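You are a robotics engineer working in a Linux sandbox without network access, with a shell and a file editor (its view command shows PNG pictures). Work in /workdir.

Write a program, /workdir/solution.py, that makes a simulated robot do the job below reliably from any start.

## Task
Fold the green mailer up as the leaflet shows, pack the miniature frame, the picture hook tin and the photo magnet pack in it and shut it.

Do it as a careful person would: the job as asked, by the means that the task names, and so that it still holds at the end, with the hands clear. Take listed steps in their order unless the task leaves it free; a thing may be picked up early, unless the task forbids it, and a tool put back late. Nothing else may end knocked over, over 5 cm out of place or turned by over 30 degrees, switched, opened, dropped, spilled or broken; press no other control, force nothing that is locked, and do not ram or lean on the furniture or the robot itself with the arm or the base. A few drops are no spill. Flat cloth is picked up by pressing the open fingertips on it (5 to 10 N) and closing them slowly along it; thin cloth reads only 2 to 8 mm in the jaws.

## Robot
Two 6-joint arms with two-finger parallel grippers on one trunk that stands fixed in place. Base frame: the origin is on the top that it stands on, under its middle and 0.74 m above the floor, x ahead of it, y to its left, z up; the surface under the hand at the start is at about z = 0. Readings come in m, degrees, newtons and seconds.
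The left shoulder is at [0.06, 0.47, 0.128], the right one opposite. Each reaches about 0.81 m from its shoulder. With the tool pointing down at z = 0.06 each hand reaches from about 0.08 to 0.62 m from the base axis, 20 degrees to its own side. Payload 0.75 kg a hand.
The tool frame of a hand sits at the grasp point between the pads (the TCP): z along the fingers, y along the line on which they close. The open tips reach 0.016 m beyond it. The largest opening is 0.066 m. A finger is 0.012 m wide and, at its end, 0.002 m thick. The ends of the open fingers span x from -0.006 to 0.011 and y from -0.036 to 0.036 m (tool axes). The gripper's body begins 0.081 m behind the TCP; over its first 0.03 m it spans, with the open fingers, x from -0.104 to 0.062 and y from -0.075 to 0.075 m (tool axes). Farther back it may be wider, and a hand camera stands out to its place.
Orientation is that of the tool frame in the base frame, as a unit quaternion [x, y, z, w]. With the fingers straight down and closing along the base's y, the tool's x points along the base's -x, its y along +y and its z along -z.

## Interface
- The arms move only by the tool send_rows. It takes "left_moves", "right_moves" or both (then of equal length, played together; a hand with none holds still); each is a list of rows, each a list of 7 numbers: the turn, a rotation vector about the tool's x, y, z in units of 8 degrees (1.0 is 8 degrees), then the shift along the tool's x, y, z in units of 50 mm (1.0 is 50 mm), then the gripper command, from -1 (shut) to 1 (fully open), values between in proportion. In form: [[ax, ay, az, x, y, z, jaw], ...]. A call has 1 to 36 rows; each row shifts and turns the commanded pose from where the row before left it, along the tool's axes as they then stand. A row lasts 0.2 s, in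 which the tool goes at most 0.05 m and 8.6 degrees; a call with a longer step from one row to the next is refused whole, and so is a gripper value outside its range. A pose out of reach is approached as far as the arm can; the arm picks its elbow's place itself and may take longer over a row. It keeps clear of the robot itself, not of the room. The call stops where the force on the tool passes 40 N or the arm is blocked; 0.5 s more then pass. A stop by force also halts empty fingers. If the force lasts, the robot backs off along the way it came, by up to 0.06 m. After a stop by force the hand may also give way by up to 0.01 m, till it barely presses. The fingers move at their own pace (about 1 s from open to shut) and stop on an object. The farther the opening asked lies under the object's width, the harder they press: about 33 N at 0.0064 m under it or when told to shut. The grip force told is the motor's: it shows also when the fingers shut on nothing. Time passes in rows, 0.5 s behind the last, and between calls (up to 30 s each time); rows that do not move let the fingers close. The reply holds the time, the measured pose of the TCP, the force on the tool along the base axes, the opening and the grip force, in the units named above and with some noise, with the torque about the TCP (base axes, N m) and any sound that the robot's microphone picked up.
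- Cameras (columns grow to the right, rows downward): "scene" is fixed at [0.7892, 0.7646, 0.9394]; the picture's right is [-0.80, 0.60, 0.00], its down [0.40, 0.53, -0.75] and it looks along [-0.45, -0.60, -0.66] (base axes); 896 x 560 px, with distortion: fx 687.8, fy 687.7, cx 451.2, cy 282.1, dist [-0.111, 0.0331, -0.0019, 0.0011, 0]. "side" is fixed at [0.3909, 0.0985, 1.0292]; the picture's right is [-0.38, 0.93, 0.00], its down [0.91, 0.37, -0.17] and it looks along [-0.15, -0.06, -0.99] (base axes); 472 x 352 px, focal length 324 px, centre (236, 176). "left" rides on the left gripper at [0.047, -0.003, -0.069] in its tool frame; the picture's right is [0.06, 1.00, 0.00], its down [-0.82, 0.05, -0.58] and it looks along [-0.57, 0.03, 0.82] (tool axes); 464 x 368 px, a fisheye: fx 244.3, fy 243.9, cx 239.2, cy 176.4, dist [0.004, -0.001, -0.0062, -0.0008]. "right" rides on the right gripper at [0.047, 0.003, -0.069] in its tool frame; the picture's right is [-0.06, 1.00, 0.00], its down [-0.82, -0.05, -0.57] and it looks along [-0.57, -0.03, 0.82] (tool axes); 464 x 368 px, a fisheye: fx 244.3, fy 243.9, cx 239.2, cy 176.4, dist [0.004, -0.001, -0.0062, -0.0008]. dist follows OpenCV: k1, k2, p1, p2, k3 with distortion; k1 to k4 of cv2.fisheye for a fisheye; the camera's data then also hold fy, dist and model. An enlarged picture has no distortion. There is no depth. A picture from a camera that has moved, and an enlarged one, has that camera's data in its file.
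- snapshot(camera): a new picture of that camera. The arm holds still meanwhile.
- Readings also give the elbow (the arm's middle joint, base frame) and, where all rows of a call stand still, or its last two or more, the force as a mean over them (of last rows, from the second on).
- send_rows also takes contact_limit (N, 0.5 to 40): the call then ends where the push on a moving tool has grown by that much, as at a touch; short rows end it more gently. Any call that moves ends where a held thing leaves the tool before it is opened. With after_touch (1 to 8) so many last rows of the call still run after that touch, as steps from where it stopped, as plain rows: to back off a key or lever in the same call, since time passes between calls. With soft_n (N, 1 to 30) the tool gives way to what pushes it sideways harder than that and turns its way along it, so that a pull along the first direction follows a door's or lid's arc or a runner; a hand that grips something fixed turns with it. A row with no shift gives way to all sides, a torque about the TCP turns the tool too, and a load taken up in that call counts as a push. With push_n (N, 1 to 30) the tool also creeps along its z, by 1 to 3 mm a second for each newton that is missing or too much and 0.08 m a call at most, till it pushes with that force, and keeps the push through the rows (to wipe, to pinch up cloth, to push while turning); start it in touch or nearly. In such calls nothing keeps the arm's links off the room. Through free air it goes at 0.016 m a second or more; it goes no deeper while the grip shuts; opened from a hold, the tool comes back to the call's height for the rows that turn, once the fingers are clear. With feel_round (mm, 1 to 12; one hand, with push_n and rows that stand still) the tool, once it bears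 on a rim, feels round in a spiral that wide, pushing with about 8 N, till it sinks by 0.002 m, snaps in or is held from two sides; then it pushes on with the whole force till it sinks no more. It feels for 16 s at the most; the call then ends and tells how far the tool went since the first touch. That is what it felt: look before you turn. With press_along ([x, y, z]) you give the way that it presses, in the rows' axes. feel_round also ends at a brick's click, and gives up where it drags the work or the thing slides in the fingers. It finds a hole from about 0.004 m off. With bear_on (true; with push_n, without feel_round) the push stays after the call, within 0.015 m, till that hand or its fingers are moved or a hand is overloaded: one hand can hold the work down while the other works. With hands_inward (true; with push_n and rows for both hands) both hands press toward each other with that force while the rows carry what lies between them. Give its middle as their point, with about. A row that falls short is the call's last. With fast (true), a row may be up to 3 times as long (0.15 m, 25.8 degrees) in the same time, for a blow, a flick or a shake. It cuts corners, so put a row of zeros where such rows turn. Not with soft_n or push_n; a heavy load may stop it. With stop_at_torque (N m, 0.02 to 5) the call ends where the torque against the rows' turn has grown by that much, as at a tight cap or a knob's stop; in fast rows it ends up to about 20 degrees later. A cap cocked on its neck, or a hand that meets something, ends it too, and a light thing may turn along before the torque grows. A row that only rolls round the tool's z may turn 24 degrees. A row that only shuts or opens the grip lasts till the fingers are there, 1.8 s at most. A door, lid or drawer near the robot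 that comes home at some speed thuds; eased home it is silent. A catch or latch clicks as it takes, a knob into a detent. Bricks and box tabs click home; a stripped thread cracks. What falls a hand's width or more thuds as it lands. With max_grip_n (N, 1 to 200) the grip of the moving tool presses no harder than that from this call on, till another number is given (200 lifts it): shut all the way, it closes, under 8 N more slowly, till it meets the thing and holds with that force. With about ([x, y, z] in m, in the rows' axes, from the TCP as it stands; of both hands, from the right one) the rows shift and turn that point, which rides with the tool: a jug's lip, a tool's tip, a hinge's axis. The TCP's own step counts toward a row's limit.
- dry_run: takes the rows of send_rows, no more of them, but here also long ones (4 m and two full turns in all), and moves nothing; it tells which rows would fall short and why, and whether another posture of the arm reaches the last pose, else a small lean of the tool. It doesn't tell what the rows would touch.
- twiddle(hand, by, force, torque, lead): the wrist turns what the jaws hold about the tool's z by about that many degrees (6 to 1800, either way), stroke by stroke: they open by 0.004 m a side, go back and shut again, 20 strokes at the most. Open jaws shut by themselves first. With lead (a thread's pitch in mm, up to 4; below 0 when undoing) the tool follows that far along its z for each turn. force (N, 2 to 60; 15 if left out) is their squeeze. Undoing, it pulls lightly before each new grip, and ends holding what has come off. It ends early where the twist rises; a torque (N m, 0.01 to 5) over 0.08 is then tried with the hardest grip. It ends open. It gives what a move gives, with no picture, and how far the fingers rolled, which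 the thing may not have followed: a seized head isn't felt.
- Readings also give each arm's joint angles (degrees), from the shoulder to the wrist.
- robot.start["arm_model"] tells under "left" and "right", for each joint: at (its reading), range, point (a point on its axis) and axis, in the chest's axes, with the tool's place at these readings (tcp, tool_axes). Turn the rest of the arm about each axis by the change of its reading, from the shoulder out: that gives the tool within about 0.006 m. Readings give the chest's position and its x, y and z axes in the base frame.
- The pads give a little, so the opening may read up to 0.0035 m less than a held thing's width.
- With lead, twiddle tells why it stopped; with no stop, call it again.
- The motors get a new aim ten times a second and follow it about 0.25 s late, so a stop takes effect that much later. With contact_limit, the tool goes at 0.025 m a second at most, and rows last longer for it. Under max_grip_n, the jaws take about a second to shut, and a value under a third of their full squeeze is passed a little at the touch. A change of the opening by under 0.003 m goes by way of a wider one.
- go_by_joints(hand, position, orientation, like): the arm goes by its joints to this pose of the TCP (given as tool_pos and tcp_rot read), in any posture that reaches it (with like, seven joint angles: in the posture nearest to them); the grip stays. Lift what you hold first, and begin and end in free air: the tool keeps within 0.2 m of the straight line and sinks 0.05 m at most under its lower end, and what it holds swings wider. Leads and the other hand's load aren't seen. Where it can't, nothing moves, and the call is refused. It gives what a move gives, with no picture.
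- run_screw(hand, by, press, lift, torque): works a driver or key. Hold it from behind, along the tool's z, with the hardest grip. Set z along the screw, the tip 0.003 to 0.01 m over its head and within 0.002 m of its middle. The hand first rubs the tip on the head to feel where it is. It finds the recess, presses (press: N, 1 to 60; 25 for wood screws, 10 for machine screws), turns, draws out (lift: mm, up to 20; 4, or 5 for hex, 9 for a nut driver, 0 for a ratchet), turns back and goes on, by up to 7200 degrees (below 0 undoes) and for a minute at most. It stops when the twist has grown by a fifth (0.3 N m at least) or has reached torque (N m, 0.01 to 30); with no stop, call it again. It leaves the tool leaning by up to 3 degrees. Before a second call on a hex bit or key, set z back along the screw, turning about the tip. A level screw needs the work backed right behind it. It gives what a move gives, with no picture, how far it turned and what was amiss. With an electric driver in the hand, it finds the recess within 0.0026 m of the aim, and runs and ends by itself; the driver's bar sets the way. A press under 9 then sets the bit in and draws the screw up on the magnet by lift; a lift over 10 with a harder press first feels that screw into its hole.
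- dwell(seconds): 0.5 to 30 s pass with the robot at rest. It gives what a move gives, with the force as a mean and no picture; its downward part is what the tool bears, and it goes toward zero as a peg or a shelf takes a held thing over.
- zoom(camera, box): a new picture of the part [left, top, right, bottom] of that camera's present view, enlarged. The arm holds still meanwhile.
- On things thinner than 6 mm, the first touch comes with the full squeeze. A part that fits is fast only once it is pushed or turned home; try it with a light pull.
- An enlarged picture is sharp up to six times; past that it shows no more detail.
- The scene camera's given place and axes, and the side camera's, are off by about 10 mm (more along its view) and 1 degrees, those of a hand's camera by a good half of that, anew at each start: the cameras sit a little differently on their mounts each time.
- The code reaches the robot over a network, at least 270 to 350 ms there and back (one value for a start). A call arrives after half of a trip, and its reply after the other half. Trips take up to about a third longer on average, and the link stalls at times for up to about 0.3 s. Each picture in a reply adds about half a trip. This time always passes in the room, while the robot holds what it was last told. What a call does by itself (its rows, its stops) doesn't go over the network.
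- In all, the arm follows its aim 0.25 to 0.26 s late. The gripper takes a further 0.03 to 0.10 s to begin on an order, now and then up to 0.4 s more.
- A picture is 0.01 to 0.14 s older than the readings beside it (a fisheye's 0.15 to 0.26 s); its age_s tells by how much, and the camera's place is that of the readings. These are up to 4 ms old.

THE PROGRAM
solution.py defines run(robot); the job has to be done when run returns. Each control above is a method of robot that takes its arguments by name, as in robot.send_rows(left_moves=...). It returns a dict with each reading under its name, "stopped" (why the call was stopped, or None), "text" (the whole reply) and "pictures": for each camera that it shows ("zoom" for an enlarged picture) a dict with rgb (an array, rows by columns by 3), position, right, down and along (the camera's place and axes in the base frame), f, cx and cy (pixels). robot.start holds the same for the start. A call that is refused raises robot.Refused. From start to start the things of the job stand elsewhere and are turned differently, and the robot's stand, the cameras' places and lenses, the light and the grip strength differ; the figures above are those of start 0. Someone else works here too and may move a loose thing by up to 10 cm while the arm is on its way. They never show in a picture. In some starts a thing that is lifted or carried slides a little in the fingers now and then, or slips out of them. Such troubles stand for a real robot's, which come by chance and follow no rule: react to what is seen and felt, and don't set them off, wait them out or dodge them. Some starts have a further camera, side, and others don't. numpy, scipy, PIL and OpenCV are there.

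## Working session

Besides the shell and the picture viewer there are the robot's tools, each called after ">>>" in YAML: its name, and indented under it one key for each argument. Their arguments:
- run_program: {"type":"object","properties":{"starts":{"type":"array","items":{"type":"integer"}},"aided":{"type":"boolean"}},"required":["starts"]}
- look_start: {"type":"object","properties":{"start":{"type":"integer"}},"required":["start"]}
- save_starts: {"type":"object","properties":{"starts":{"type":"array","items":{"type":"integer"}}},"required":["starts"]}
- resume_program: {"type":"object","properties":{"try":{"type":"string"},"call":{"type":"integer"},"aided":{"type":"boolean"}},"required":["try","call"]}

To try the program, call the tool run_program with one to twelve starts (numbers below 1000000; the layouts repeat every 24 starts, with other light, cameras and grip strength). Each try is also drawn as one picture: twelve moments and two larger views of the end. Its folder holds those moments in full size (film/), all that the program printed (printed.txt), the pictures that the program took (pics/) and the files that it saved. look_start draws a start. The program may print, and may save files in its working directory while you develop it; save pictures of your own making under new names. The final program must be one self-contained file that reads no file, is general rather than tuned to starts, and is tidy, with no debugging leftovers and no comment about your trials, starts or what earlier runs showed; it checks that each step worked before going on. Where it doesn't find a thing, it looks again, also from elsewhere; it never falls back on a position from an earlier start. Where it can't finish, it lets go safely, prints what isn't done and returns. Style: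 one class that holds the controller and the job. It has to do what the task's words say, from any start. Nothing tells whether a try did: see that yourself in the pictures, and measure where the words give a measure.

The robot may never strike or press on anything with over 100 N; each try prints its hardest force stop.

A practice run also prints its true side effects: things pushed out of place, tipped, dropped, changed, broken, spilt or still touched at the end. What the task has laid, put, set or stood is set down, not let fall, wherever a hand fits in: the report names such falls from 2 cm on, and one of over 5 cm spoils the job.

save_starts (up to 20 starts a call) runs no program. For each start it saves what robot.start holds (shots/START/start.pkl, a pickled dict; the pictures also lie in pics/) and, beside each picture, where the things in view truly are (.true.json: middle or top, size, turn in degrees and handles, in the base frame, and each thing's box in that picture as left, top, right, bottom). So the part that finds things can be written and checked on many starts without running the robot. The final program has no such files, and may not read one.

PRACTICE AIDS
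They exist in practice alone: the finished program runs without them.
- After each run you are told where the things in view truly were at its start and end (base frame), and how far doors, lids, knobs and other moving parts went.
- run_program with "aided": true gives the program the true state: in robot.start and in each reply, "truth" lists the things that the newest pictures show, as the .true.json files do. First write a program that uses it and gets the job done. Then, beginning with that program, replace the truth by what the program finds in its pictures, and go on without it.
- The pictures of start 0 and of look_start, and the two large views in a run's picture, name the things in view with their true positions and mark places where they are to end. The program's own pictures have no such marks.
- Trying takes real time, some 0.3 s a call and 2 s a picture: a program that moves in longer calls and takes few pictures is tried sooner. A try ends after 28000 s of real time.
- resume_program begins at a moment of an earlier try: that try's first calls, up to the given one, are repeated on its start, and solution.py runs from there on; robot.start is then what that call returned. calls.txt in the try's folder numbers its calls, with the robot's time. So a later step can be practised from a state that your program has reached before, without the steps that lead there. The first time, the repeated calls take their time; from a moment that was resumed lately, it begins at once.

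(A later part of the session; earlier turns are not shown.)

```bash
cd /workdir; wc -l dev/src/*.py; cat dev/src/d_job.py
```

```text
  337 dev/src/a_head.py
  389 dev/src/b_see.py
  234 dev/src/c_move.py
  908 dev/src/d_job.py
    4 dev/src/e_run.py
 1872 total
    # Getting to know the scene

    def find_blank(self):
        self.park(*HANDS)
        self.state[:] = 0
        for hand in HANDS:
            self.anchor(hand)
        whole = self.view_of('scene', self.call('snapshot', camera='scene')['pictures']['scene'])
        self.state[:3] = 230, 0, 0
        self.state[:3] = self.search(whole, self.state, 240, np.arange(-180, 180, 5))

    def survey(self):
        """Find the blank, calibrate arms and cameras on it, and measure how far ahead the table is free.

        A blank that faces the robot has the things on the right and the leaflet ahead; that job is done mirrored.
        """
        self.find_blank()
        if self.mirrored != (abs(self.state[2]) > 90):
            self.take_view(not self.mirrored)
            self.find_blank()
        middle = self.to_base((-70, 0, 0))
        views = []
        state = self.add_view(views, self.state, self.scene_view(middle, 400))
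        for hand in HANDS:
            side = SIDE[hand]
            for x, y, z, tilt, toward, roll in TOUR:
                tip = np.array([x - 60 * self.mirrored, side * y + state[1] / 2 + 10 + 35 * side, z])
                self.go({hand: Pose(tip, tool(tilt, side * toward, roll if side > 0 else 180 - roll), OPEN)})
                self.call('dwell', seconds=0.5)
                state = self.add_view(views, state, self.hand_view(hand))
                self.state = state[:STATE_SIZE].copy()
                self.anchor(hand)
            self.rise(hand, 170)
            self.park(hand)
        state = self.add_view(views, state, self.scene_view(middle, 400))
        names = [view['name'] for view in views]
        if names.count('scene') < 2 or min(map(names.count, HANDS)) < 6:
            raise RuntimeError('the blank was not seen well enough')
        self.state = self.calibrate(views, state, 0, (4, 2, 2)).state[:STATE_SIZE]
        self.table_edge = 420 if self.mirrored else self.find_table_edge(views)
        for hand in HANDS:
            self.anchor(hand)

    def is_at(self, goal):
        return (abs(goal - self.state[:3]) < [22, 22, 9]).all()

    def keep_at(self, goal):
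        if not self.is_at(goal):
            self.let_go()
            self.slide(goal)

    def turn_round(self):
        """Push the flat blank round one fingertip, by its edges, till its front wall points away from the robot."""
        middle, beside_edges = np.array([-40, 0, 0]), ((-255, 94, 0), (-70, -195, 0), (70, 195, 0))
        holding = tool(20, -110, 180)
        for _ in range(6):
            yaw, pivot = self.state[2], self.to_base(middle)
            if -40 < yaw < 95:
                if self.holder:
                    self.rise('right', 110)
                return
            if not self.holder:
                self.go({'right': Pose(pivot + 110 * UP, holding)})
                self.press_down('right', middle[:2], rz(-yaw) @ holding, 5)
            lever = min((self.to_base(spot) - pivot for spot in beside_edges), key=lambda way: (bearing(way) + 5) % 360)

            def at(turn, z, push=0):
                force = push * (2 * unit(np.cross(UP, lever)) - 4 * UP)
                tilt = np.interp(bearing(lever) + turn, [0, 50], [30, 10])
                return Pose(pivot + rz(turn) @ lever + z * UP, tool(tilt, 115, 90), 0, rz(turn) @ force)

            self.go({'left': at(0, 110)})
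            self.fly({'left': at(0, 14)})
            self.land({'left': at(0, 2)}, 4)
            table, stroke = self.goal['left'].tip[2], min(125 - bearing(lever), -yaw % 360)
            self.move({'left': sweep(at, [(0, table, 1), (stroke, table, 1)])}, speed=70, steady=True)
            self.goal['left'] = self.here('left')
            yaw += bearing(self.goal['left'].tip - pivot) - bearing(lever) - 4
            self.rise('left', 110)
            self.state[:3] = *(pivot - rz(yaw) @ middle)[:2], yaw
            self.look()
        raise RuntimeError('the blank did not turn round')

    def slide(self, goal):
        """Slide the mailer to an x, y and yaw under two fingertips."""
        self.look()
        yaw, height = self.state[2], 120
        if self.angle('back') < 30:
            spots = {'left': ((10, 82), tool(20, 95 - yaw)), 'right': ((0, -110), tool(10, -95 - yaw, 180))}
        else:
            spots = {'left': ((-15, 135), tool(35, 82)), 'right': ((-15, -135), tool(35, -82, 180))}

        def above(z):
            return {hand: self.pose((*spot, z), axes) for hand, (spot, axes) in spots.items()}

        self.go(above(height))
        self.look()
        self.fly(above(16))
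        self.land(above(6), 6)
        for _ in range(6):
            self.look()
            box = self.state[:3].copy()
            if (abs(goal - box) < [8, 8, 3.5]).all():
                break
            beyond = np.clip((goal - box) * [0.05, 0.05, 0.25], -9, 9)
            stages = np.linspace(box, goal + beyond, int(abs(goal - box)[2] / 10) + 2)
            paths = {}
            for hand in spots:
                tips = [self.to_base(self.to_mailer(self.goal[hand].tip), stage) for stage in stages]
                paths[hand] = [Pose(end, self.goal[hand].axes, 0, 1.2 * unit(end - start) - 7 * UP)
                               for start, end in zip(tips, tips[1:])]
            if not self.move(paths, speed=75)[0]:
                self.state[:3] = goal
        self.fly({hand: [Pose(self.here(hand).tip + z * UP, self.goal[hand].axes) for z in (4, 30, height)]
                  for hand in spots})
        self.look()
        if not self.is_at(goal):
            raise RuntimeError('the mailer did not slide into place')

    # Lifting flat flaps

    def lift_flap(self, hand, creases, hinge, azimuth, edge, overhang=False):
        """Get the outer fingertip of the open hand under a flap and lift it. Returns the table's height as felt.

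        `edge(slope, less)` gives the distance from the hinge and the height of a point short of the flap's end.
        Where the flap lies flat on the table, a first push and lift leaves its edge a little raised, and a second,
        more slanted push goes under it.
        """
        outward, width = rz(azimuth)[:, 0], edge(0, 0)[0]
        press, table = 0, 0 if overhang else 2

        def at(x, z, tilt, push=0, press=0):
            return self.pose([*hinge, 0] + x * outward + z * UP, tool(tilt, azimuth), OPEN, 1,
                             -push * outward - press * UP)

        def fingertip():
            here = self.here(hand)
            point = self.to_mailer(here.tip + here.axes[:, 1] * OPEN / 2) - [*hinge, 0]
            return point @ outward, point[2]

        def push_in(tilt, push):
            nonlocal press, table
            self.move({hand: [at(width + 5, 18, tilt), at(width + 4, 10, tilt)]})
            self.land({hand: at(width + 4, table - 1, tilt)}, 3)
            start, table = fingertip()
            self.move({hand: [at(x, table, tilt, force, press) for x, force in
                              ((start, 0), (width, 2), (width, push), (width, push))]}, speed=20, steady=True)
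            end, height = fingertip()
            if height > table + 1.6:
                press += 3
            elif end > width + 3 and start - end < 3:
                press -= 3
                self.move({hand: [at(width, table, tilt, push, press)] * 2}, steady=True)

        def guesses(*slopes):
            shares = (1,) if len(creases) == 1 else (0.5, 0.25, 0.25)
            return {crease: [share * slope for slope in slopes] for crease, share in zip(creases, shares)}

        self.fly({hand: [at(width + 12, 110, 10), at(width + 12, 45, 10)]})
        for attempt in range(6):
            self.look(guesses(0, 12, 25) if attempt else None)
            slope = max(0, sum(map(self.angle, creases)))
            x, z = edge(slope, 0)
            low, depth = max(z - 12, -10 if overhang else table + 2), 0
            if z - low > 3:
                depth = 1 + 0.35 * (z - low)
                self.move({hand: [at(x + 12, z + 20, 22), at(x + 11, low, 22)]})
                self.move({hand: [at(x - depth + 1, low, 22, 2), at(x - depth, low, 22, 3)]}, speed=40, hold=1)
            else:
                push_in(8, 5)
                self.move({hand: at(width, table + 16, 8)}, speed=100, steady=True)
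                push_in(20, 4.5)
            self.move({hand: [at(*edge(angle, max(less, depth)) + [0, table], tilt, push) for angle, less, tilt, push in
                              ((13, 0, 20, 4), (28, 1, 23, 3), (44, 5, 26, 2.5), (62, 13, 27, 2))
                              if angle > min(slope, 50)]}, speed=80)
            self.look(guesses(62, 45, 20, 0))
            if sum(map(self.angle, creases)) > 35:
                return table
            self.fly({hand: [self.shifted(hand, 25 * outward), at(width + 12, 45, 10)]})
        raise RuntimeError(f'the {creases[0]} flap did not come up')

    @staticmethod
    def plain_edge(width):
        return lambda slope, less: (width - less) * np.array([cos(slope), sin(slope)])

    def behind_flap(self, hinge, azimuth, length, table=0):
        """Poses of the outer fingertip behind a lifted flap; `firm` allows for the spring of its crease."""
        outward = rz(azimuth)[:, 0]

        def at(angle, radius, tilt, jaw, firm=0):
            point = [*hinge, 1.5 + table] + arc(outward, radius, angle) + arc(outward, -2, angle + 90)
            force = arc(outward, firm * (0.42 * angle + 7) * length * 0.0135 / radius, angle + 90)
            return self.pose(point, tool(tilt, azimuth), jaw, 1, force)
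        return at

    def crease_front(self):
        """Bend the front wall up once while the blank is flat, so that a finger can get behind it later."""
        self.turn_round()
        overhang = self.table_edge < 405
        self.slide(np.array([305 if overhang else min(295, self.table_edge - 155), -135, 4]))
        holding = tool(35, 82)
        self.go({'left': self.pose((-15, 20, 110), holding), 'right': self.pose((135, -45, 110), tool(10, 0), OPEN)})
        self.press_down('left', (-15, 15), holding, over=30)
        table = self.lift_flap('right', ['front'], (56.5, -45), 0, self.plain_edge(71), overhang)
        at = self.behind_flap((56.5, -45), 0, 183, table)
        self.move({'right': sweep(at, [(70, 56, 25, 60, 1), (98, 56, 25, 50, 1), (40, 56, 25, 50, 0)], 15)
                   + [at(40, 85, 20, 50)]}, speed=120)
        self.rise('right', 110)
        self.rise('left', 110)
        self.look({'front': (50, 35, 10)})

    def crease_back_ear(self):
        """Bend one ear of the back wall half way up, as a handle for that wall."""
        self.keep_at(np.array([305, -135, 4]))
        holding = tool(24, -20, -90)
        self.go({'left': self.pose((-60, 160, 130), tool(15, 90), OPEN), 'right': self.pose((-85, -20, 130), holding)})
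        self.press_down('right', (-95, -20), holding)
        table = self.lift_flap('left', ['back ear+'], (-97, 90), 90, self.plain_edge(53.8))
        at = self.behind_flap((-97, 90), 90, 66, table)
        self.move({'left': sweep(at, [(60, 40, 27, 66, 1), (88, 40, 25, 60, 1), (35, 40, 25, 60, 0)], 15)
                   + [at(35, 70, 25, 60)]})
        self.rise('left', 110)
        self.rise('right', 110)
        self.look({'back ear+': (46, 30, 10)})

    # The front and back walls

    @staticmethod
    def wall_force(angle, radius, way):
        """The force that bends a wall this far; past 130 degrees its ears bear on the card and have to give."""
        torque = 2.5 * (0.42 * angle + 7) + np.interp(angle, [130, 140, 150, 165], [0, 250, 750, 1100])
        return arc((way, 0, 0), torque / radius, 90 + min(angle + 22, 180))

    def creep(self, hand, at, angle, height):
        """Lean on an overfolded wall till the fingertip has sunk to a height; only so will it stay upright."""
        for _ in range(10):
            force = self.call('dwell', seconds=2)[hand + '_force'][2]
            if self.here(hand).tip[2] <= height:
                break
            if force < 24:
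                angle += min(4, (27 - force) / 2.5)
                self.move({hand: at(angle)}, speed=40)

    def raise_back(self):
        """Turn the back wall up by its ear, and press it well past upright with the other hand."""
        flat = self.angle('back') < 20
        if flat:
            self.fold_in('back ear+', self.crease_back_ear, 30)
        self.keep_at(np.array([305, -135, 4]))
        holding = tool(12, -90, -90)
        self.go({'left': self.pose((-60, 300, 220), tool(25, 65), 30), 'right': self.pose((10, -200, 110), holding)})
        self.swing_wrist('left', self.pose((-60, 280, 200), tool(30, 60, 180), 30), True)
        self.press_down('right', (10 if self.table_edge > 350 else -5, -190), holding, 6)
        self.look()
        box = None

        def on_ear(wall, ear, twist=0, press=0, lead=0, jaw=0, back_off=0):
            axes, origin = folded({'back': wall, 'back ear+': ear})['back ear+']
            grip = ry(lead) @ axes @ rz(twist) @ tool(90, 90, 180)
            point = axes @ [-56.5 - np.interp(wall, [45, 128], [48, 43]), 106, 1.5] + origin
            return self.pose(point - back_off * grip[:, 2], grip, jaw, 0, -press * UP, box)

        turn = [(45, 35, 8, 1.5, 14), (88, 5, 22, 2, 10), (128, -20, 22, 4, 5), (150, -38, 17, 3, 0)]
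        wall, ear = self.angle('back'), self.angle('back ear+')
        twist, pinched = np.interp(wall, [0, 45, 88], [-12, 8, 22]), 52 if flat else ear
        self.fly({'left': [on_ear(wall, ear + 2, twist, jaw=36, back_off=gap) for gap in (100, 50)]})
        self.look()
        self.move({'left': [on_ear(wall, pinched - 4, twist, jaw=30, back_off=25),
                            on_ear(wall, pinched, twist, jaw=16)]}, speed=80)
        self.move({'left': on_ear(wall, pinched, twist)}, hold=3)
        box = self.state[:3].copy()
        self.move({'left': sweep(on_ear, [(wall, pinched, twist, 0, 0), *(row for row in turn[:3] if row[0] > wall)])},
                  speed=70)
        self.look({'back': (122, 110, 0), 'lid': (0, 12), 'back ear+': (-15, 40)})
        if self.angle('back') < 95:
            raise RuntimeError('the back wall did not come up')
        roll = self.state[2] - 152

        def on_wall(angle, firm=1, gap=3):
            point = [-56.5, 10, 1.5] + arc((-1, 0, 0), 62, angle) + arc((-1, 0, 0), -gap, angle + 90)
            return self.pose(point, tool(25, -132, roll), force=firm * self.wall_force(angle, 62, -1))

        self.fly({'right': [self.shifted('right', 30 * UP), self.pose((-10, -230, 70), holding),
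                            self.pose((-70, -200, 80), tool(15, -132, roll)),
                            self.pose((-55, 10, 80), tool(25, -132, roll)), on_wall(128, 0, 15)]})
        further = sweep(on_ear, turn[2:], 5)
        self.move({'left': further, 'right': [on_wall(a) for a in np.linspace(128, 152, len(further))]}, speed=40)
< truncated lines 295-624 >
...self.fly({'left': at(45, OPEN)})
        place = self.find_thing(self.hand_view('left'), name, place, 14, 1)
        if place is None:
            raise RuntimeError(f'the {name} is no longer under the hand')
        self.fly({'left': at(32, OPEN)}, speed=80)
        if self.move({'left': at(10, OPEN)}, speed=80)[0] or self.here('left').tip[2] > 16:
            raise RuntimeError(f'the fingers did not get round the {name}')
        self.move({'left': at(10, 0)}, hold=2)
        try:
            self.fly({'left': at(105, 0)})
            self.stow(name, min(20, np.degrees(np.arccos(-axes[2, 2]))))
        except RuntimeError:
            if self.holds(name):
                self.rise('left', 110)
                self.go_round(at(105, 0))
                self.move({'left': [at(10, 0), at(10, OPEN)]}, speed=80, hold=2)
            raise

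    def stow(self, name, tilt):
        """Set the held thing down in the middle of the box, on those that are already there."""
        height = 7 + THING_HEIGHT * list(THINGS).index(name)

        def at(x, y, z, jaw=0):
            return self.pose((x, y, z), tool(tilt, 0, -90), jaw)

        def check_hold():
            if not self.holds(name):
                raise RuntimeError(f'the {name} is not in the fingers')

        check_hold()
        self.go_round(at(25, 150, 105))
        self.look()
        check_hold()
        self.brought.add(name)
        self.fly({'left': [at(15, 0, 100), at(-6, 0, 85)]})
        check_hold()
        self.move({'left': at(-7, 0, height + 9)}, speed=120)
        self.move({'left': at(-7, 0, height)}, speed=40, hold=1)
        check_hold()
        if self.here('left').tip[2] > height + 14:
            raise RuntimeError(f'the {name} did not go down into the box')
        self.move({'left': at(-7, 0, height, OPEN)}, hold=1)
        self.fly({'left': [at(-5, 0, 90, OPEN), at(15, 0, 125, OPEN)]})
        if not self.lies_in_box(name):
            raise RuntimeError(f'the {name} is not seen in the box')

    def lies_in_box(self, name):
        top = 3 + THING_HEIGHT * (1 + list(THINGS).index(name))
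        self.go_round(self.pose((15, 0, 125), tool(12, 0, -90), OPEN))
        seen = self.find_thing(self.hand_view('left'), name, self.to_base((0, 0, 0)), 60, 1, top)
        self.fly({'left': self.pose((30, 150, 130), tool(12, 0, -90), OPEN)})
        return seen is not None

    # The lid

    def crease_tuck(self):
        """Pinch the flap at the lid's end and turn it over."""
        self.free_box()
        self.go({'left': self.pose((30, 230, 170), tool(10, 90), 40)})
        self.clamp_front('right')
        self.look({'lid': (0, 10)})
        lid = self.lid_slope()

        def at(angle, lead=0, jaw=0, y=65):
            axes, origin = folded({'back': 90, 'lid': lid, 'tuck': angle})['tuck']
            return self.pose(axes @ [-256, y, 1.5] + origin, ry(lead) @ axes @ tool(90, 90, 180), jaw)

        start = self.angle('tuck')
        self.go({'left': self.pose((0, 200, 200), tool(30, 90), 40)})
        self.swing_wrist('left', at(start, 0, 40, 130), True)
        self.fly({'left': at(start, 0, 40, 100)})
        self.move({'left': at(start, 0, 40)}, speed=100)
        self.insist('left', [at(start)], hold=3)
        self.move({'left': sweep(at, [(start, 0), (60, 8), (114, 22)])})
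        self.move({'left': sweep(at, [(114, 22), (60, 0)])})
        self.move({'left': at(60, 0, 40)}, hold=1)
        self.fly({'left': at(60, 0, 40, 170)})
        self.swing_wrist('left', self.pose((0, 260, 200), tool(30, 90), OPEN), False)
        self.look({'tuck': (55, 40, 70, 0), 'lid': (self.angle('lid'),)})

    def fold_wing(self, side):
        """Fold in a wing of the lid, as the ears were.

        Its lower edge would catch on the side, so it is first turned over that in a pinch, with the lid leaning back.
        """
        hand, wing, sideways = HAND_AT[side], 'wing' + SUFFIX[side], tool(73, 90 * side, 90)
        self.clamp_front(HAND_AT[-side])
        self.carry()
        lid = np.clip(self.lid_slope(), -3, 3)

        def at(inward, outward, jaw=OPEN):
            return self.pose((inward - 56.5, side * (82 + outward), 130), sideways, jaw, side)

        def pinch(angle, lean, jaw=0, radius=45):
            axes, origin = folded({'back': 90, 'lid': lean, wing: angle})[wing]
            return self.pose(axes @ [-185, side * (82 + radius), 1.5] + origin, axes @ ry(-90) @ sideways, jaw)

        self.go({hand: self.pose((0, 200 * side, 170), tool(30, 90 * side, 90 - 90 * side), OPEN)})
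        self.swing_wrist(hand, at(30, 130), True)
        if self.angle(wing) < 20:
            self.fly({hand: pinch(0, lid, 50, 85)})
            self.move({hand: pinch(0, lid, 50)}, speed=100)
            self.insist(hand, [pinch(0, lid)], hold=3)
            self.move({hand: sweep(pinch, [(0, lid), (6, -14), (30, -16), (55, -8)])}, speed=60)
            self.move({hand: [pinch(25, 0), pinch(25, 0, 40)]}, hold=1)
            self.fly({hand: pinch(20, 0, 40, 95)})
        self.fly({hand: [at(20, 85), at(-16, 72)]})
        self.move({hand: [at(*spot) for spot in ((-18, 42), (5, 42), (22, 38), (36, 28), (43, 13), (44, -3), (39, -18),
                                                 (32, -30))]}, speed=80)
        self.move({hand: [at(20, -30, 40), at(8, -30, 16), at(2, -30, 0)]}, speed=40, hold=2)
        squeezed = self.opening(hand) > TWO_LAYERS
        self.move({hand: [at(23, -30, 24), at(45, -30, 50), *(at(45, y, 54) for y in (-30, -3, 55)), at(45, 110)]},
                  speed=100)
        self.swing_wrist(hand, self.pose((30, 230 * side, 170), tool(10, 90 * side, 90 - 90 * side), OPEN), False)
        self.check_fold(wing, squeezed, 'lid')

    def fold_wings(self):
        for side, sign in SUFFIX.items():
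            self.fold_in('wing' + sign, lambda: self.fold_wing(side))
        self.let_go()
        self.park(*HANDS)

    @staticmethod
    def lid_point(lid, along, tuck=0, beyond=0):
        """A point on the outside of the lid, or one some way along its flap."""
        flap = ry(lid + tuck) @ [-1.5, 0, beyond] if beyond else ry(lid) @ [-1.5, 0, 0]
        return [-56.5, -15, 72.3] + ry(lid) @ [0, 0, along] + flap

    def lid_slope(self):
        return self.angle('back') + self.angle('lid') - 90

    def astride(self, lid, tuck, beyond=48):
        """The open hand across the ridge of lid and flap: one fingertip behind the lid, one before the flap."""
        front = self.lid_point(lid, LID, tuck, beyond)
        down_lid = min(45, np.sqrt(63 ** 2 - (beyond * sin(tuck)) ** 2) - beyond * cos(tuck))
        span = front - self.lid_point(lid, LID - down_lid)
        across, width = ry(max(80, bearing(span[::-2]))) @ UP, np.linalg.norm(span)
        fingers = rotation(20 * across) @ np.cross([0, 1, 0], across)
        axes = np.c_[np.cross(fingers, across), -across, fingers]
        return self.pose(front - width / 2 * across, axes, min(OPEN, width))

    def push_lid_back(self):
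        """Stand a half shut lid up again by pushing on the end of its flap."""
        lid, tuck = self.lid_slope(), self.angle('tuck')

        def at(angle, beyond=58, up=-22):
            return self.pose(self.lid_point(angle, LID, tuck, beyond) + up * UP, rx(20) @ tool(0, 0, 180))

        self.go({'right': at(lid, 90, 40)})
        self.move({'right': [at(lid, 90)] + sweep(at, [(lid,), (-4,)]) + [at(10, 100)]}, speed=80)
        self.fly({'right': at(10, 100, 40)})
        self.look({'lid': (8, 25, lid), 'tuck': (tuck,)})

    def lead_tuck_in(self):
        """Bring the lid down with its flap pinched toward it, so that the flap passes inside the front wall.

        The spring of the flap holds the lid shut, so it is bent no farther than it has to be.
        """
        if self.lid_slope() > 25:
            self.push_lid_back()
        lid, tuck = self.lid_slope(), self.angle('tuck')
        tip, axes = self.astride(lid, tuck, 38)[:2]
        self.go({'right': Pose(tip - 60 * axes[:, 2], axes, OPEN)})
        self.fly({'right': Pose(tip - 20 * axes[:, 2], axes, OPEN)})
        trail, backing = np.zeros(3), self.here('left').tip
        stages = [(lid, tuck, 38), (lid + 4, tuck + 10, 38), (25, 72, 44), (38, 82, 48), (42, 95, 48), (44, 106, 48),
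                  (47, 112, 48), (56, 113, 48), (63, 108, 48)]
        stages = [(max(angle, min(lid, 44)), bend, beyond) for angle, bend, beyond in stages]
        for first, last in ((0, 2), (2, 4), (4, 5), (5, 6), (6, 8)):
            poses = sweep(self.astride, stages[first:last + 1], 3)
            self.insist('right', [pose._replace(tip=pose.tip + trail) for pose in poses], speed=50, spin=20)
            if self.trailing('right') > 24:
                raise RuntimeError('the flap of the lid slipped from under the finger')
            if last == 4:
                self.look({'lid': (42,), 'tuck': (95,)})
            else:
                self.state[0] += min(0, (self.here('left').tip - backing)[0])
            backing = self.here('left').tip
            trail = np.clip(trail + 0.7 * (self.astride(*stages[last]).tip - self.here('right').tip), -14, 14)

    def lid_gap(self):
        """How much higher the lid's outline is near the front than near the hinge, as seen level from the side."""
        view = self.hand_view('right')
        camera, heights = self.camera(view, self.state), np.arange(50, 150, 0.5)
        tops = []
        for x in (30, -35):
            points = [[self.to_base((x + aside, -83, z)) for aside in (-4, 0, 4)] for z in heights]
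            green = sample(view['card'], self.project(view, camera, np.array(points))[0]).mean(1) > 0.6
            tops.append(heights[np.convolve(green, np.ones(8))[:len(green)] > 7].max(initial=0))
        self.tops = tops  #DEV
        if abs(tops[1] - 75) > 15:
            return np.inf
        return abs(tops[0] - tops[1])

    def shut(self):
        """Shut the lid against a fingertip behind the box, and see from the side that it stays down."""
        if self.angle('lid') < 25:
            self.free_box()
        backing = tool(55, 135)
        self.go({'left': self.pose((-100, 150, 110), backing)})
        self.look()
        self.fly({'left': [self.pose((-90, 10, 62), backing), self.pose((-72, -5, 58), backing)]})
        self.move({'left': self.pose((-58, -10, 58), backing)}, speed=40)
        self.look({'lid': (self.angle('lid'),), 'tuck': (self.angle('tuck'),)})

        def on_lid(lid, tilt, press=0, jaw=OPEN):
            return self.pose(self.lid_point(lid, 64), ry(tilt) @ rx(20) @ tool(0, 0, 180), jaw, 1, -press * UP)

        if self.angle('lid') < 58 or self.angle('lid') + self.angle('tuck') < 140:
            self.lead_tuck_in()
        else:
            self.go({'right': on_lid(64, 15)._replace(tip=on_lid(64, 15).tip + 60 * UP)})
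        self.insist('right', [on_lid(74, 15, 0, 54)], speed=50, spin=20)
        self.insist('right', [on_lid(80, 5), on_lid(86, 0), on_lid(92, 0, 3)], speed=50, spin=20)
        self.call('dwell', seconds=8)
        self.move({'right': on_lid(76, 0)}, speed=6)
        self.fly({'right': [self.shifted('right', 75 * UP), self.shifted('right', (0, -150, 85))],
                  'left': [self.shifted('left', (-20, 20, 10)), self.shifted('left', (-30, 150, 70))]})
        self.park('left')
        self.go({'right': self.pose((0, -200, 130), tool(30, -90, 90), OPEN)})
        self.look({'lid': (90, 75, 50), 'tuck': (88, 95, 58)})
        self.fly({'right': self.pose((0, -190, 26), tool(30, -90, 90), OPEN)})
        self.call('dwell', seconds=10)
        gap = self.lid_gap()
        self.fly({'right': self.pose((0, -210, 130), tool(30, -90, 90), OPEN)})
        self.park('right')
        if gap > 4.5:
            self.look({'lid': (80, 65, 50), 'tuck': (95, 58)})
            raise RuntimeError('the lid did not stay shut')

    # The whole job

    def fold_in(self, crease, action, angle=70):
        """Work on a crease till it is seen to stay at an angle or more, three times at most."""
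        for _ in range(3):
            if self.angle(crease) < angle:
                action()
        if self.angle(crease) < angle:
            raise RuntimeError(f'the {crease} crease did not stay folded')

    def clear_hands(self):
        """Let go, draw each hand back along its fingers, and take it away to its own side."""
        self.holder = None
        for hand in HANDS:
            self.goal[hand] = self.here(hand)._replace(jaw=min(OPEN, self.opening(hand) + 14))
            with suppress(RuntimeError):
                self.move({hand: self.goal[hand]}, hold=2, steady=True)
        for hand in HANDS:
            here, side = self.goal[hand], SIDE[hand]
            x, y, z = here.tip - 80 * here.axes[:, 2] * (here.tip[2] < 160)
            for spot in (x, y, z), (x, side * max(side * y, side * self.state[1] + 230), max(z, 190)):
                with suppress(RuntimeError):
                    self.fly({hand: here._replace(tip=np.array(spot))}, speed=120)
            with suppress(RuntimeError):
                self.park(hand)

    def attempt(self, step, tries=4):
        """Do a step; when it goes wrong, clear the hands, see how things stand, and begin it again."""
        for number in range(tries):
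            try:
                if number and self.table_edge:
                    self.look()
                return step()
            except (RuntimeError, ValueError, cv2.error) as trouble:
                self.trouble = trouble  #DEV
                self.clear_hands()
                if number == tries - 1:
                    raise RuntimeError(trouble) from trouble

    def steps(self):
        return [('finding the mailer', self.survey),
                ('creasing the front wall', lambda: self.fold_in('front', self.crease_front, 30)),
                ('raising the back wall', lambda: self.fold_in('back', self.raise_back, 84)),
                ('raising the front wall', lambda: self.fold_in('front', self.raise_front, 84)),
                ('folding in the left ears', lambda: self.fold_ears(1)),
                ('rolling the left side', lambda: self.roll_side(1)),
                ('folding in the right ears', lambda: self.fold_ears(-1)),
                ('rolling the right side', lambda: self.roll_side(-1)),
                *((f'packing the {name}', lambda name=name: self.pack(name)) for name in THINGS),
                ('bending the flap of the lid', lambda: self.fold_in('tuck', self.crease_tuck, 40)),
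                ('folding in the wings', self.fold_wings),
                ('shutting the lid', self.shut)]

    def work(self):
        steps = self.steps()
        for index, (_, step) in enumerate(steps):
            try:
                self.attempt(step)
            except RuntimeError as trouble:
                print(f'Stopped, because {trouble}. Not done: {", ".join(name for name, _ in steps[index:])}.')
                return
        print('The mailer is folded up, packed and shut.')
```

```bash
cd /workdir; cat dev/src/a_head.py dev/src/e_run.py; cat dev/mk2.py
```

```text
"""Folds the green mailer up, packs three things in it and shuts it.

Lengths are in mm, angles in degrees, forces in N. The mailer's own frame lies under the middle of its base, with
X toward the front wall, Y toward the left arm and Z up. A jointed model of the card is fitted to the pictures:
it gives the mailer's place and the angle of each crease, and the flat blank serves to calibrate arms and cameras.
"""
from collections import namedtuple
from contextlib import suppress
from functools import partial

import cv2
import numpy as np
from scipy.spatial.transform import Rotation

Pose = namedtuple('Pose', 'tip axes jaw force', defaults=(0, np.zeros(3)))
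Camera = namedtuple('Camera', 'place axes twists')
Fit = namedtuple('Fit', 'state hits misses stray')

HANDS = ('left', 'right')
SIDE = {'left': 1, 'right': -1}
HAND_AT = {1: 'left', -1: 'right'}
OTHER = {'left': 'right', 'right': 'left'}
SUFFIX = {1: '+', -1: '-'}
UP = np.array([0., 0., 1.])

UPPER_ARM, FOREARM, HAND_LENGTH, TIP = 305.9, 300., 215., 15.
JOINT_LOW = np.array([-175, -104, 14, -175, -105, -175])
JOINT_HIGH = np.array([175, 70, 178, 175, 126, 175])
JOINT_STIFFNESS = np.array([43, 265, 227, 10, 37, 10.4]) * 1000     # N mm per radian
OPEN = 66
LID = 108.7
TWO_LAYERS = 3.4    # shut jaws read less than this on one layer of card, and more on two

# Length, width and colour of the things to pack, in their order.
THINGS = {'miniature frame': (72, 54, 'white'), 'picture hook tin': (52, 52, 'red'),
          'photo magnet pack': (74, 50, 'blue')}
THING_HEIGHT = 16
THING_TOP = 21

# Fingertip x, y, z and tool tilt, azimuth and roll from which the left hand looks at the blank to calibrate.
TOUR = ((310, 60, 190, 5, 0, 0), (260, 70, 110, 60, 150, -90), (260, 120, 80, 30, 180, 180),
        (230, -10, 70, 30, 120, 30), (320, 30, 70, 15, 30, 90), (330, 140, 90, 60, 30, -30),
        (300, 30, 80, 60, 30, -120), (350, 40, 90, 60, 60, -150), (250, 30, 70, 45, 150, -60))
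# Bearings and distances from the left shoulder at which its hand looks for a thing that the scene camera misses.
LOOKOUTS = ((-35, 235), (-85, 235), (-55, 350), (0, 330))
LEFT_SHOULDER = np.array([60, 470, 0])

# How the numbers in calls, replies and pictures change in a mirror between the two arms.
MIRROR_SIGNS = {'moves': (-1, 1, -1, 1, -1, 1, 1), 'right': (-1, 1, -1),
                **dict.fromkeys(('tcp_rot', 'orientation'), (-1, 1, -1, 1)),
                **dict.fromkeys(('tool_pos', 'force', 'position', 'down', 'along'), (1, -1, 1))}


def mirror(data):
    """A call's arguments, a reply or a picture, as a mirror between the two arms shows them."""
    image = {}
    for key, value in data.items():
        hand, _, name = key.partition('_')
        key, name = (f'{OTHER[hand]}_{name}', name) if hand in OTHER and name else (key, key)
        if isinstance(value, dict):
            key, value = OTHER.get(key, key), mirror(value)
        elif isinstance(value, str):
            value = OTHER.get(value, value)
        elif name in MIRROR_SIGNS:
            value = np.multiply(value, MIRROR_SIGNS[name]).tolist()
        image[key] = value
    if 'rgb' in data:
        image.update(rgb=cv2.flip(data['rgb'], 1), cx=data['rgb'].shape[1] - data['cx'])
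    if data.get('model') == 'radial':
        image['dist'] = np.multiply(data['dist'], (1, 1, 1, -1, 1))
    return image


def unit(vector):
    vector = np.asarray(vector, float)
    return vector / (np.linalg.norm(vector, axis=-1, keepdims=True) + 1e-9)


def sin(angle):
    return np.sin(np.radians(angle))


def cos(angle):
    return np.cos(np.radians(angle))


def bearing(vector):
    return np.degrees(np.arctan2(vector[1], vector[0]))


def wrap(angle, period=360):
    return (angle + period / 2) % period - period / 2


def rx(angle):
    return np.array([[1, 0, 0], [0, cos(angle), -sin(angle)], [0, sin(angle), cos(angle)]])


def ry(angle):
    return np.array([[cos(angle), 0, sin(angle)], [0, 1, 0], [-sin(angle), 0, cos(angle)]])


def rz(angle):
    return np.array([[cos(angle), -sin(angle), 0], [sin(angle), cos(angle), 0], [0, 0, 1]])


def rotation(vector):
    return Rotation.from_rotvec(vector, degrees=True).as_matrix()


def turn_between(start, end):
    return Rotation.from_matrix(start.T @ end).as_rotvec(degrees=True)


def tool(tilt, toward, roll=0):
    """Tool axes with the wrist leaning toward an azimuth; at roll 0 the jaws close in the plane of the lean."""
    return rz(toward) @ ry(tilt) @ np.array([[0, 1, 0], [1, 0, 0], [0, 0, -1.]]) @ rz(roll)


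def arc(outward, radius, angle):
    """The point of a flap at a radius from its hinge, when it is lifted by an angle."""
    return radius * (cos(angle) * np.asarray(outward, float) + sin(angle) * UP)


def sweep(make, table, step=10):
    """Poses made from the rows of a table, filled in so that its first column changes by a step at most."""
    table = np.array(table, float)
    poses = [make(*table[0])]
    for start, end in zip(table, table[1:]):
        count = max(1, int(np.ceil(abs(end[0] - start[0]) / step)))
        poses += [make(*row) for row in np.linspace(start, end, count + 1)[1:]]
    return poses


def block(*ranges):
    return np.array(np.meshgrid(*ranges), float).reshape(3, -1).T


# The rail, the motor and the bracket of a hand, from its fingertips.
HAND_BODY = (block((-30, 30), (-78, 78), (-114, -65)), block((-35, 35), (-35, 35), (-215, -110)),
             block((-120, -30), (-27, 27), (-158, -110)))
OPEN_FINGERS = block((-15, 15), (-42, 42), (-65, 0))


def forward(hand, joints):
    """Fingertip point, tool axes, and a point and the axis of each joint."""
    side = SIDE[hand]
    shoulder = np.array([60, 470 * side, 128.])
    swung = rz(-side * joints[0])
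    elbow = shoulder + UPPER_ARM * swung @ ry(joints[1] + 11.3)[:, 2]
    forearm = swung @ ry(joints[1] + joints[2])
    wrist = elbow + FOREARM * forearm[:, 2]
    rolled = forearm @ rz(-side * joints[3])
    axes = rolled @ ry(joints[4]) @ rz(-side * joints[5])
    points = np.array([shoulder, shoulder, elbow, wrist, wrist, wrist])
    lines = np.array([-side * UP, swung[:, 1], swung[:, 1], -side * forearm[:, 2], rolled[:, 1], -side * axes[:, 2]])
    return wrist + HAND_LENGTH * axes[:, 2], axes, points, lines


def flip_wrist(joints):
    return wrap(joints * [1, 1, 1, 1, -1, 1] + [0, 0, 0, 180, 0, 180])


def inverse(hand, tip, axes, near=None):
    """Joint angles for a fingertip pose, on the wrist branch nearest to some given ones."""
    side = SIDE[hand]
    wrist = tip - HAND_LENGTH * axes[:, 2] - [60, 470 * side, 128]
    out, span = np.hypot(*wrist[:2]), np.linalg.norm(wrist)
    bend = np.degrees(np.arccos(min(1, (UPPER_ARM ** 2 + span ** 2 - FOREARM ** 2) / (2 * UPPER_ARM * span))))
    upper = bearing([wrist[2], out]) - bend
    fore = bearing([wrist[2] - UPPER_ARM * cos(upper), out - UPPER_ARM * sin(upper)])
    rest = (rz(bearing(wrist)) @ ry(fore)).T @ axes
    joints = np.array([-side * bearing(wrist), upper - 11.3, fore - upper + 11.3, -side * bearing(rest[:, 2]),
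                       np.degrees(np.arccos(np.clip(rest[2, 2], -1, 1))), -side * bearing([-rest[2, 0], rest[2, 1]])])
    if near is None:
        return joints
    return min((near + wrap(choice - near) for choice in (joints, flip_wrist(joints))),
               key=lambda choice: abs(choice - near).sum())


def lag(joints, way):
    """How far the soft joints rest from their aim, by weight and by friction against the way they last moved."""
    load = 6.3 * sin(joints[1] + 11.3) + 3.8 * sin(joints[1] + joints[2])
    friction = np.array([0.12, 0.247 + 0.079 * load, 0.47, 0.29, 0.22, 0.22])
    return np.array([0.07, 0.153 * load - 0.265, 0.08, -0.88, 0.11, 0.34]) - way * friction


def draw_blank():
    """Each panel of the flat blank: its parent, a point of its crease, the way it extends, and its outline."""
    def both(half):
        return half + [(x, -y) for x, y in half[::-1]]

    panels = {
        'base': (None, (0, 0), (1, 0), both([(-56.5, 93.2), (56.5, 93.2)])),
        'front': ('base', (56.5, 0), (1, 0), both([(56.5, 91.6), (127.5, 91.6), (127.5, 11), (121, 9), (116.5, 1)])),
        'back': ('base', (-56.5, 0), (-1, 0), both([(-56.5, 91.6), (-127.3, 91.6)])),
        'lid': ('back', (-127.3, 0), (-1, 0), both([(-127.3, 83), (-236, 83)])),
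        'tuck': ('lid', (-236, 0), (-1, 0),
                 both([(-236, 78), (-280, 78), (-287.5, 76.5), (-294, 72), (-298.5, 65.5), (-300, 58)]))}
    ear = [(59, 90), (59, 140), (63, 143.8), (109, 143.8), (123, 119), (125, 90)]
    wing = [(-229, 82), (-206.3, 145.5), (-175, 145.5), (-155.6, 129), (-143, 116), (-136, 105.5), (-130.5, 92),
            (-129.5, 82)]
    inner = [(54, 171.2), (51, 242.5), (41, 242.5), (40, 245.5), (19, 245.5), (18, 242.5)]
    for side, sign in SUFFIX.items():
        for name, parent, crease, outline in (
                ('front ear', 'front', 90, ear),
                ('back ear', 'back', 90, [(-x, y) for x, y in ear]),
                ('wing', 'lid', 82, wing),
                ('outer', 'base', 93.2, [(-57.5, 93.2), (-57.5, 164.3), (57.5, 164.3), (57.5, 93.2)]),
                ('top', 'outer' + sign, 164.3, [(-56, 164.3), (-54, 171.2), (54, 171.2), (56, 164.3)]),
                ('inner', 'top' + sign, 171.2, inner + [(-x, y) for x, y in inner[::-1]])):
            panels[name + sign] = (parent, (0, side * crease), (0, side), [(x, side * y) for x, y in outline])
    return panels


BLANK = draw_blank()
PANELS = list(BLANK)
OUTLINES = [np.array(BLANK[name][3], float) for name in PANELS]
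PARENTS = [PANELS.index(BLANK[name][0] or 'base') for name in PANELS]
CREASE_POINTS = np.array([(*BLANK[name][1], 1.5) for name in PANELS])
CREASE_AXES = np.cross([(*BLANK[name][2], 0) for name in PANELS], UP)
SLOTS = [np.array([(-12, -2.5), (12, -2.5), (12, 2.5), (-12, 2.5)]) + (x, y)
         for x in (-29.5, 29.5) for y in (-87.7, 87.7)]

# The estimated state: the mailer's x, y and yaw, its creases, then the errors of each arm and camera.
CREASE = {name: 2 + index for index, name in enumerate(PANELS) if index}
CREASES = slice(3, 19)
ERRORS = {'left': slice(19, 31), 'right': slice(31, 43), 'scene': slice(43, 49)}
ERROR_SPREAD = np.array(([2.] * 6 + [6.] * 3 + [0.5] * 3) * 2 + [12.] * 3 + [1.] * 3)
STATE_SIZE = 49


def paint_blank():
    """The panels' numbers on a half-millimetre grid round the blank, with -1 where there is no card."""
    grid = np.zeros((1280, 1280), np.uint8)
    for number, outline in [*enumerate(OUTLINES, 1), *((0, slot) for slot in SLOTS)]:
        cv2.fillPoly(grid, [np.int32((outline + 319.75) * 32)], number, shift=4)
    return grid.astype(int) - 1


PANEL_GRID = paint_blank()


def panel_at(points):
    cells = np.clip((points[..., :2] + 320) * 2, 0, 1279).astype(int)
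    return PANEL_GRID[cells[..., 1], cells[..., 0]]


def sample_edges():
    """Points along all edges of the panels, with their panels and the ways out of the card."""
    rows = []
    for panel, outline, turn in [*((i, o, 1) for i, o in enumerate(OUTLINES)), *((0, slot, -1) for slot in SLOTS)]:
        turn *= np.sign(cv2.contourArea(np.float32(outline), True))
        for start, end in zip(outline, np.roll(outline, -1, 0)):
            length, along = np.linalg.norm(end - start), unit(end - start)
            count = int((length + 0.5) / 5)
            rows += [(panel, *(start + along * length * (i + 0.5) / count), 1.5, turn * along[1], -turn * along[0], 0)
                     for i in range(count)]
    rows = np.array(rows)
    return rows[:, 0].astype(int), rows[:, 1:4], rows[:, 4:]


def carried_by():
    """For each panel, which creases move it."""
    moved = np.eye(len(PANELS))
    for panel in range(1, len(PANELS)):
        moved[panel] += moved[PARENTS[panel]]
    return moved[:, 1:]


EDGE_PANELS, EDGE_POINTS, EDGE_OUTWARD = sample_edges()
EDGE_IS_CUT = panel_at(EDGE_POINTS + EDGE_OUTWARD) < 0
CARRIED_BY = carried_by()


def fold(state):
    """Axes and origins that take each panel from the flat blank to its place."""
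    turns = rotation(CREASE_AXES * np.r_[0, state[CREASES]][:, None])
    axes, origins = [rz(state[2])], [np.array([*state[:2], 0])]
    for parent, point, turn in zip(PARENTS[1:], CREASE_POINTS[1:], turns[1:]):
        origins.append(origins[parent] + axes[parent] @ (point - turn @ point))
        axes.append(axes[parent] @ turn)
    return np.array(axes), np.array(origins)


def folded(angles):
    """The same in the mailer's own frame, for given angles of creases, by the panels' names."""
    state = np.zeros(STATE_SIZE)
    state[[CREASE[name] for name in angles]] = list(angles.values())
    return dict(zip(PANELS, zip(*fold(state))))


def apply(axes, vectors):
    return np.einsum('nij,nj->ni', axes, vectors)


def turning(points, axes):
    """Twists (velocity of the origin, spin) for one degree about each of some lines."""
    return np.radians(np.c_[np.cross(points, axes), axes])


def shifting(axes):
    return np.c_[axes, np.zeros_like(axes)]


def card_distance(panels, eye, points):
    """How far the sight from an eye toward each point goes till it meets card."""
    axes, origins = panels
    start = np.einsum('pji,pj->pi', axes, eye - origins)[:, None]
    sight = unit(points - eye) @ axes
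    distance = (1.5 - start[..., 2]) / (sight[..., 2] + 1e-9)
    met = panel_at(start + sight * distance[..., None]) == np.arange(len(PANELS))[:, None]
    return np.where(met & (distance > 0), distance, np.inf).min(0)


def ramp(value, low, high):
    return np.clip((value - low) / (high - low), 0, 1)


def colours(rgb):
    """How much each pixel looks like each of the colours that matter; the robot is none of them."""
    red, green, blue = cv2.split(cv2.GaussianBlur(np.float32(rgb), (0, 0), 0.7))
    warmth, greenness = (red - blue) / (red + blue + 40), (green - red) / (green + red + 20)
    return {'card': ramp(greenness, 0.05, 0.13) * ramp(green - blue, -6, 2),
            'wood': np.maximum(ramp(warmth, 0.04, 0.09), ramp(red, 140, 170)) * ramp(-greenness, -0.04, -0.01),
            'red': ramp(-greenness, 0.1, 0.2) * ramp((red - 2 * green + blue) / (red + green + 20), 0.06, 0.15),
            'blue': ramp(-warmth, 0.1, 0.2) * ramp(blue - green, 0, 10),
            'white': ramp(-warmth, -0.25, 0) * ramp(red, 50, 90) * ramp(-greenness, -0.1, -0.04),
            'tint': green - red,
            'light': np.log(red + green + 20)}


def sample(image, pixels):
    """An image's values at an array of pixel positions, zero outside it."""
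    return cv2.remap(image, np.float32(np.clip(pixels - 0.5, -9, 9999)), None, cv2.INTER_LINEAR)




def run(robot):
    MailerPacker(robot).work()
"mk2.py first last [runprefix]: dev build;  mk2.py final"
import sys,pickle,glob,base64
src=''.join(open(f).read() for f in sorted(glob.glob('/workdir/dev/src/*.py')))
if sys.argv[1]=='final':
    open('/workdir/solution.py','w').write(''.join(l for l in src.splitlines(True) if '#DEV' not in l)); sys.exit()
first,last=int(sys.argv[1]),int(sys.argv[2]); st='STATES={}\n'
if first:
    S={}
    for d in sum((glob.glob(f'/workdir/runs/{p}*') for p in sys.argv[3:]),[]):
        n,b=pickle.load(open(d+'/marks.pkl','rb'))[first]; print(d.split('/')[-1],'call',n); st=f'STATE_={base64.b64encode(b)!r}\n'
dev=open('/workdir/dev/devrun.py').read()
open('/workdir/solution.py','w').write(src+f'NSRC={src.count(chr(10))}; FIRST_={first}; LAST={last}; SAVE=1\n'+dev+open('/workdir/dev/extra.py').read()+st+('STATE=base64.b64decode(STATE_)\n' if first else 'STATE=None\n'))
```

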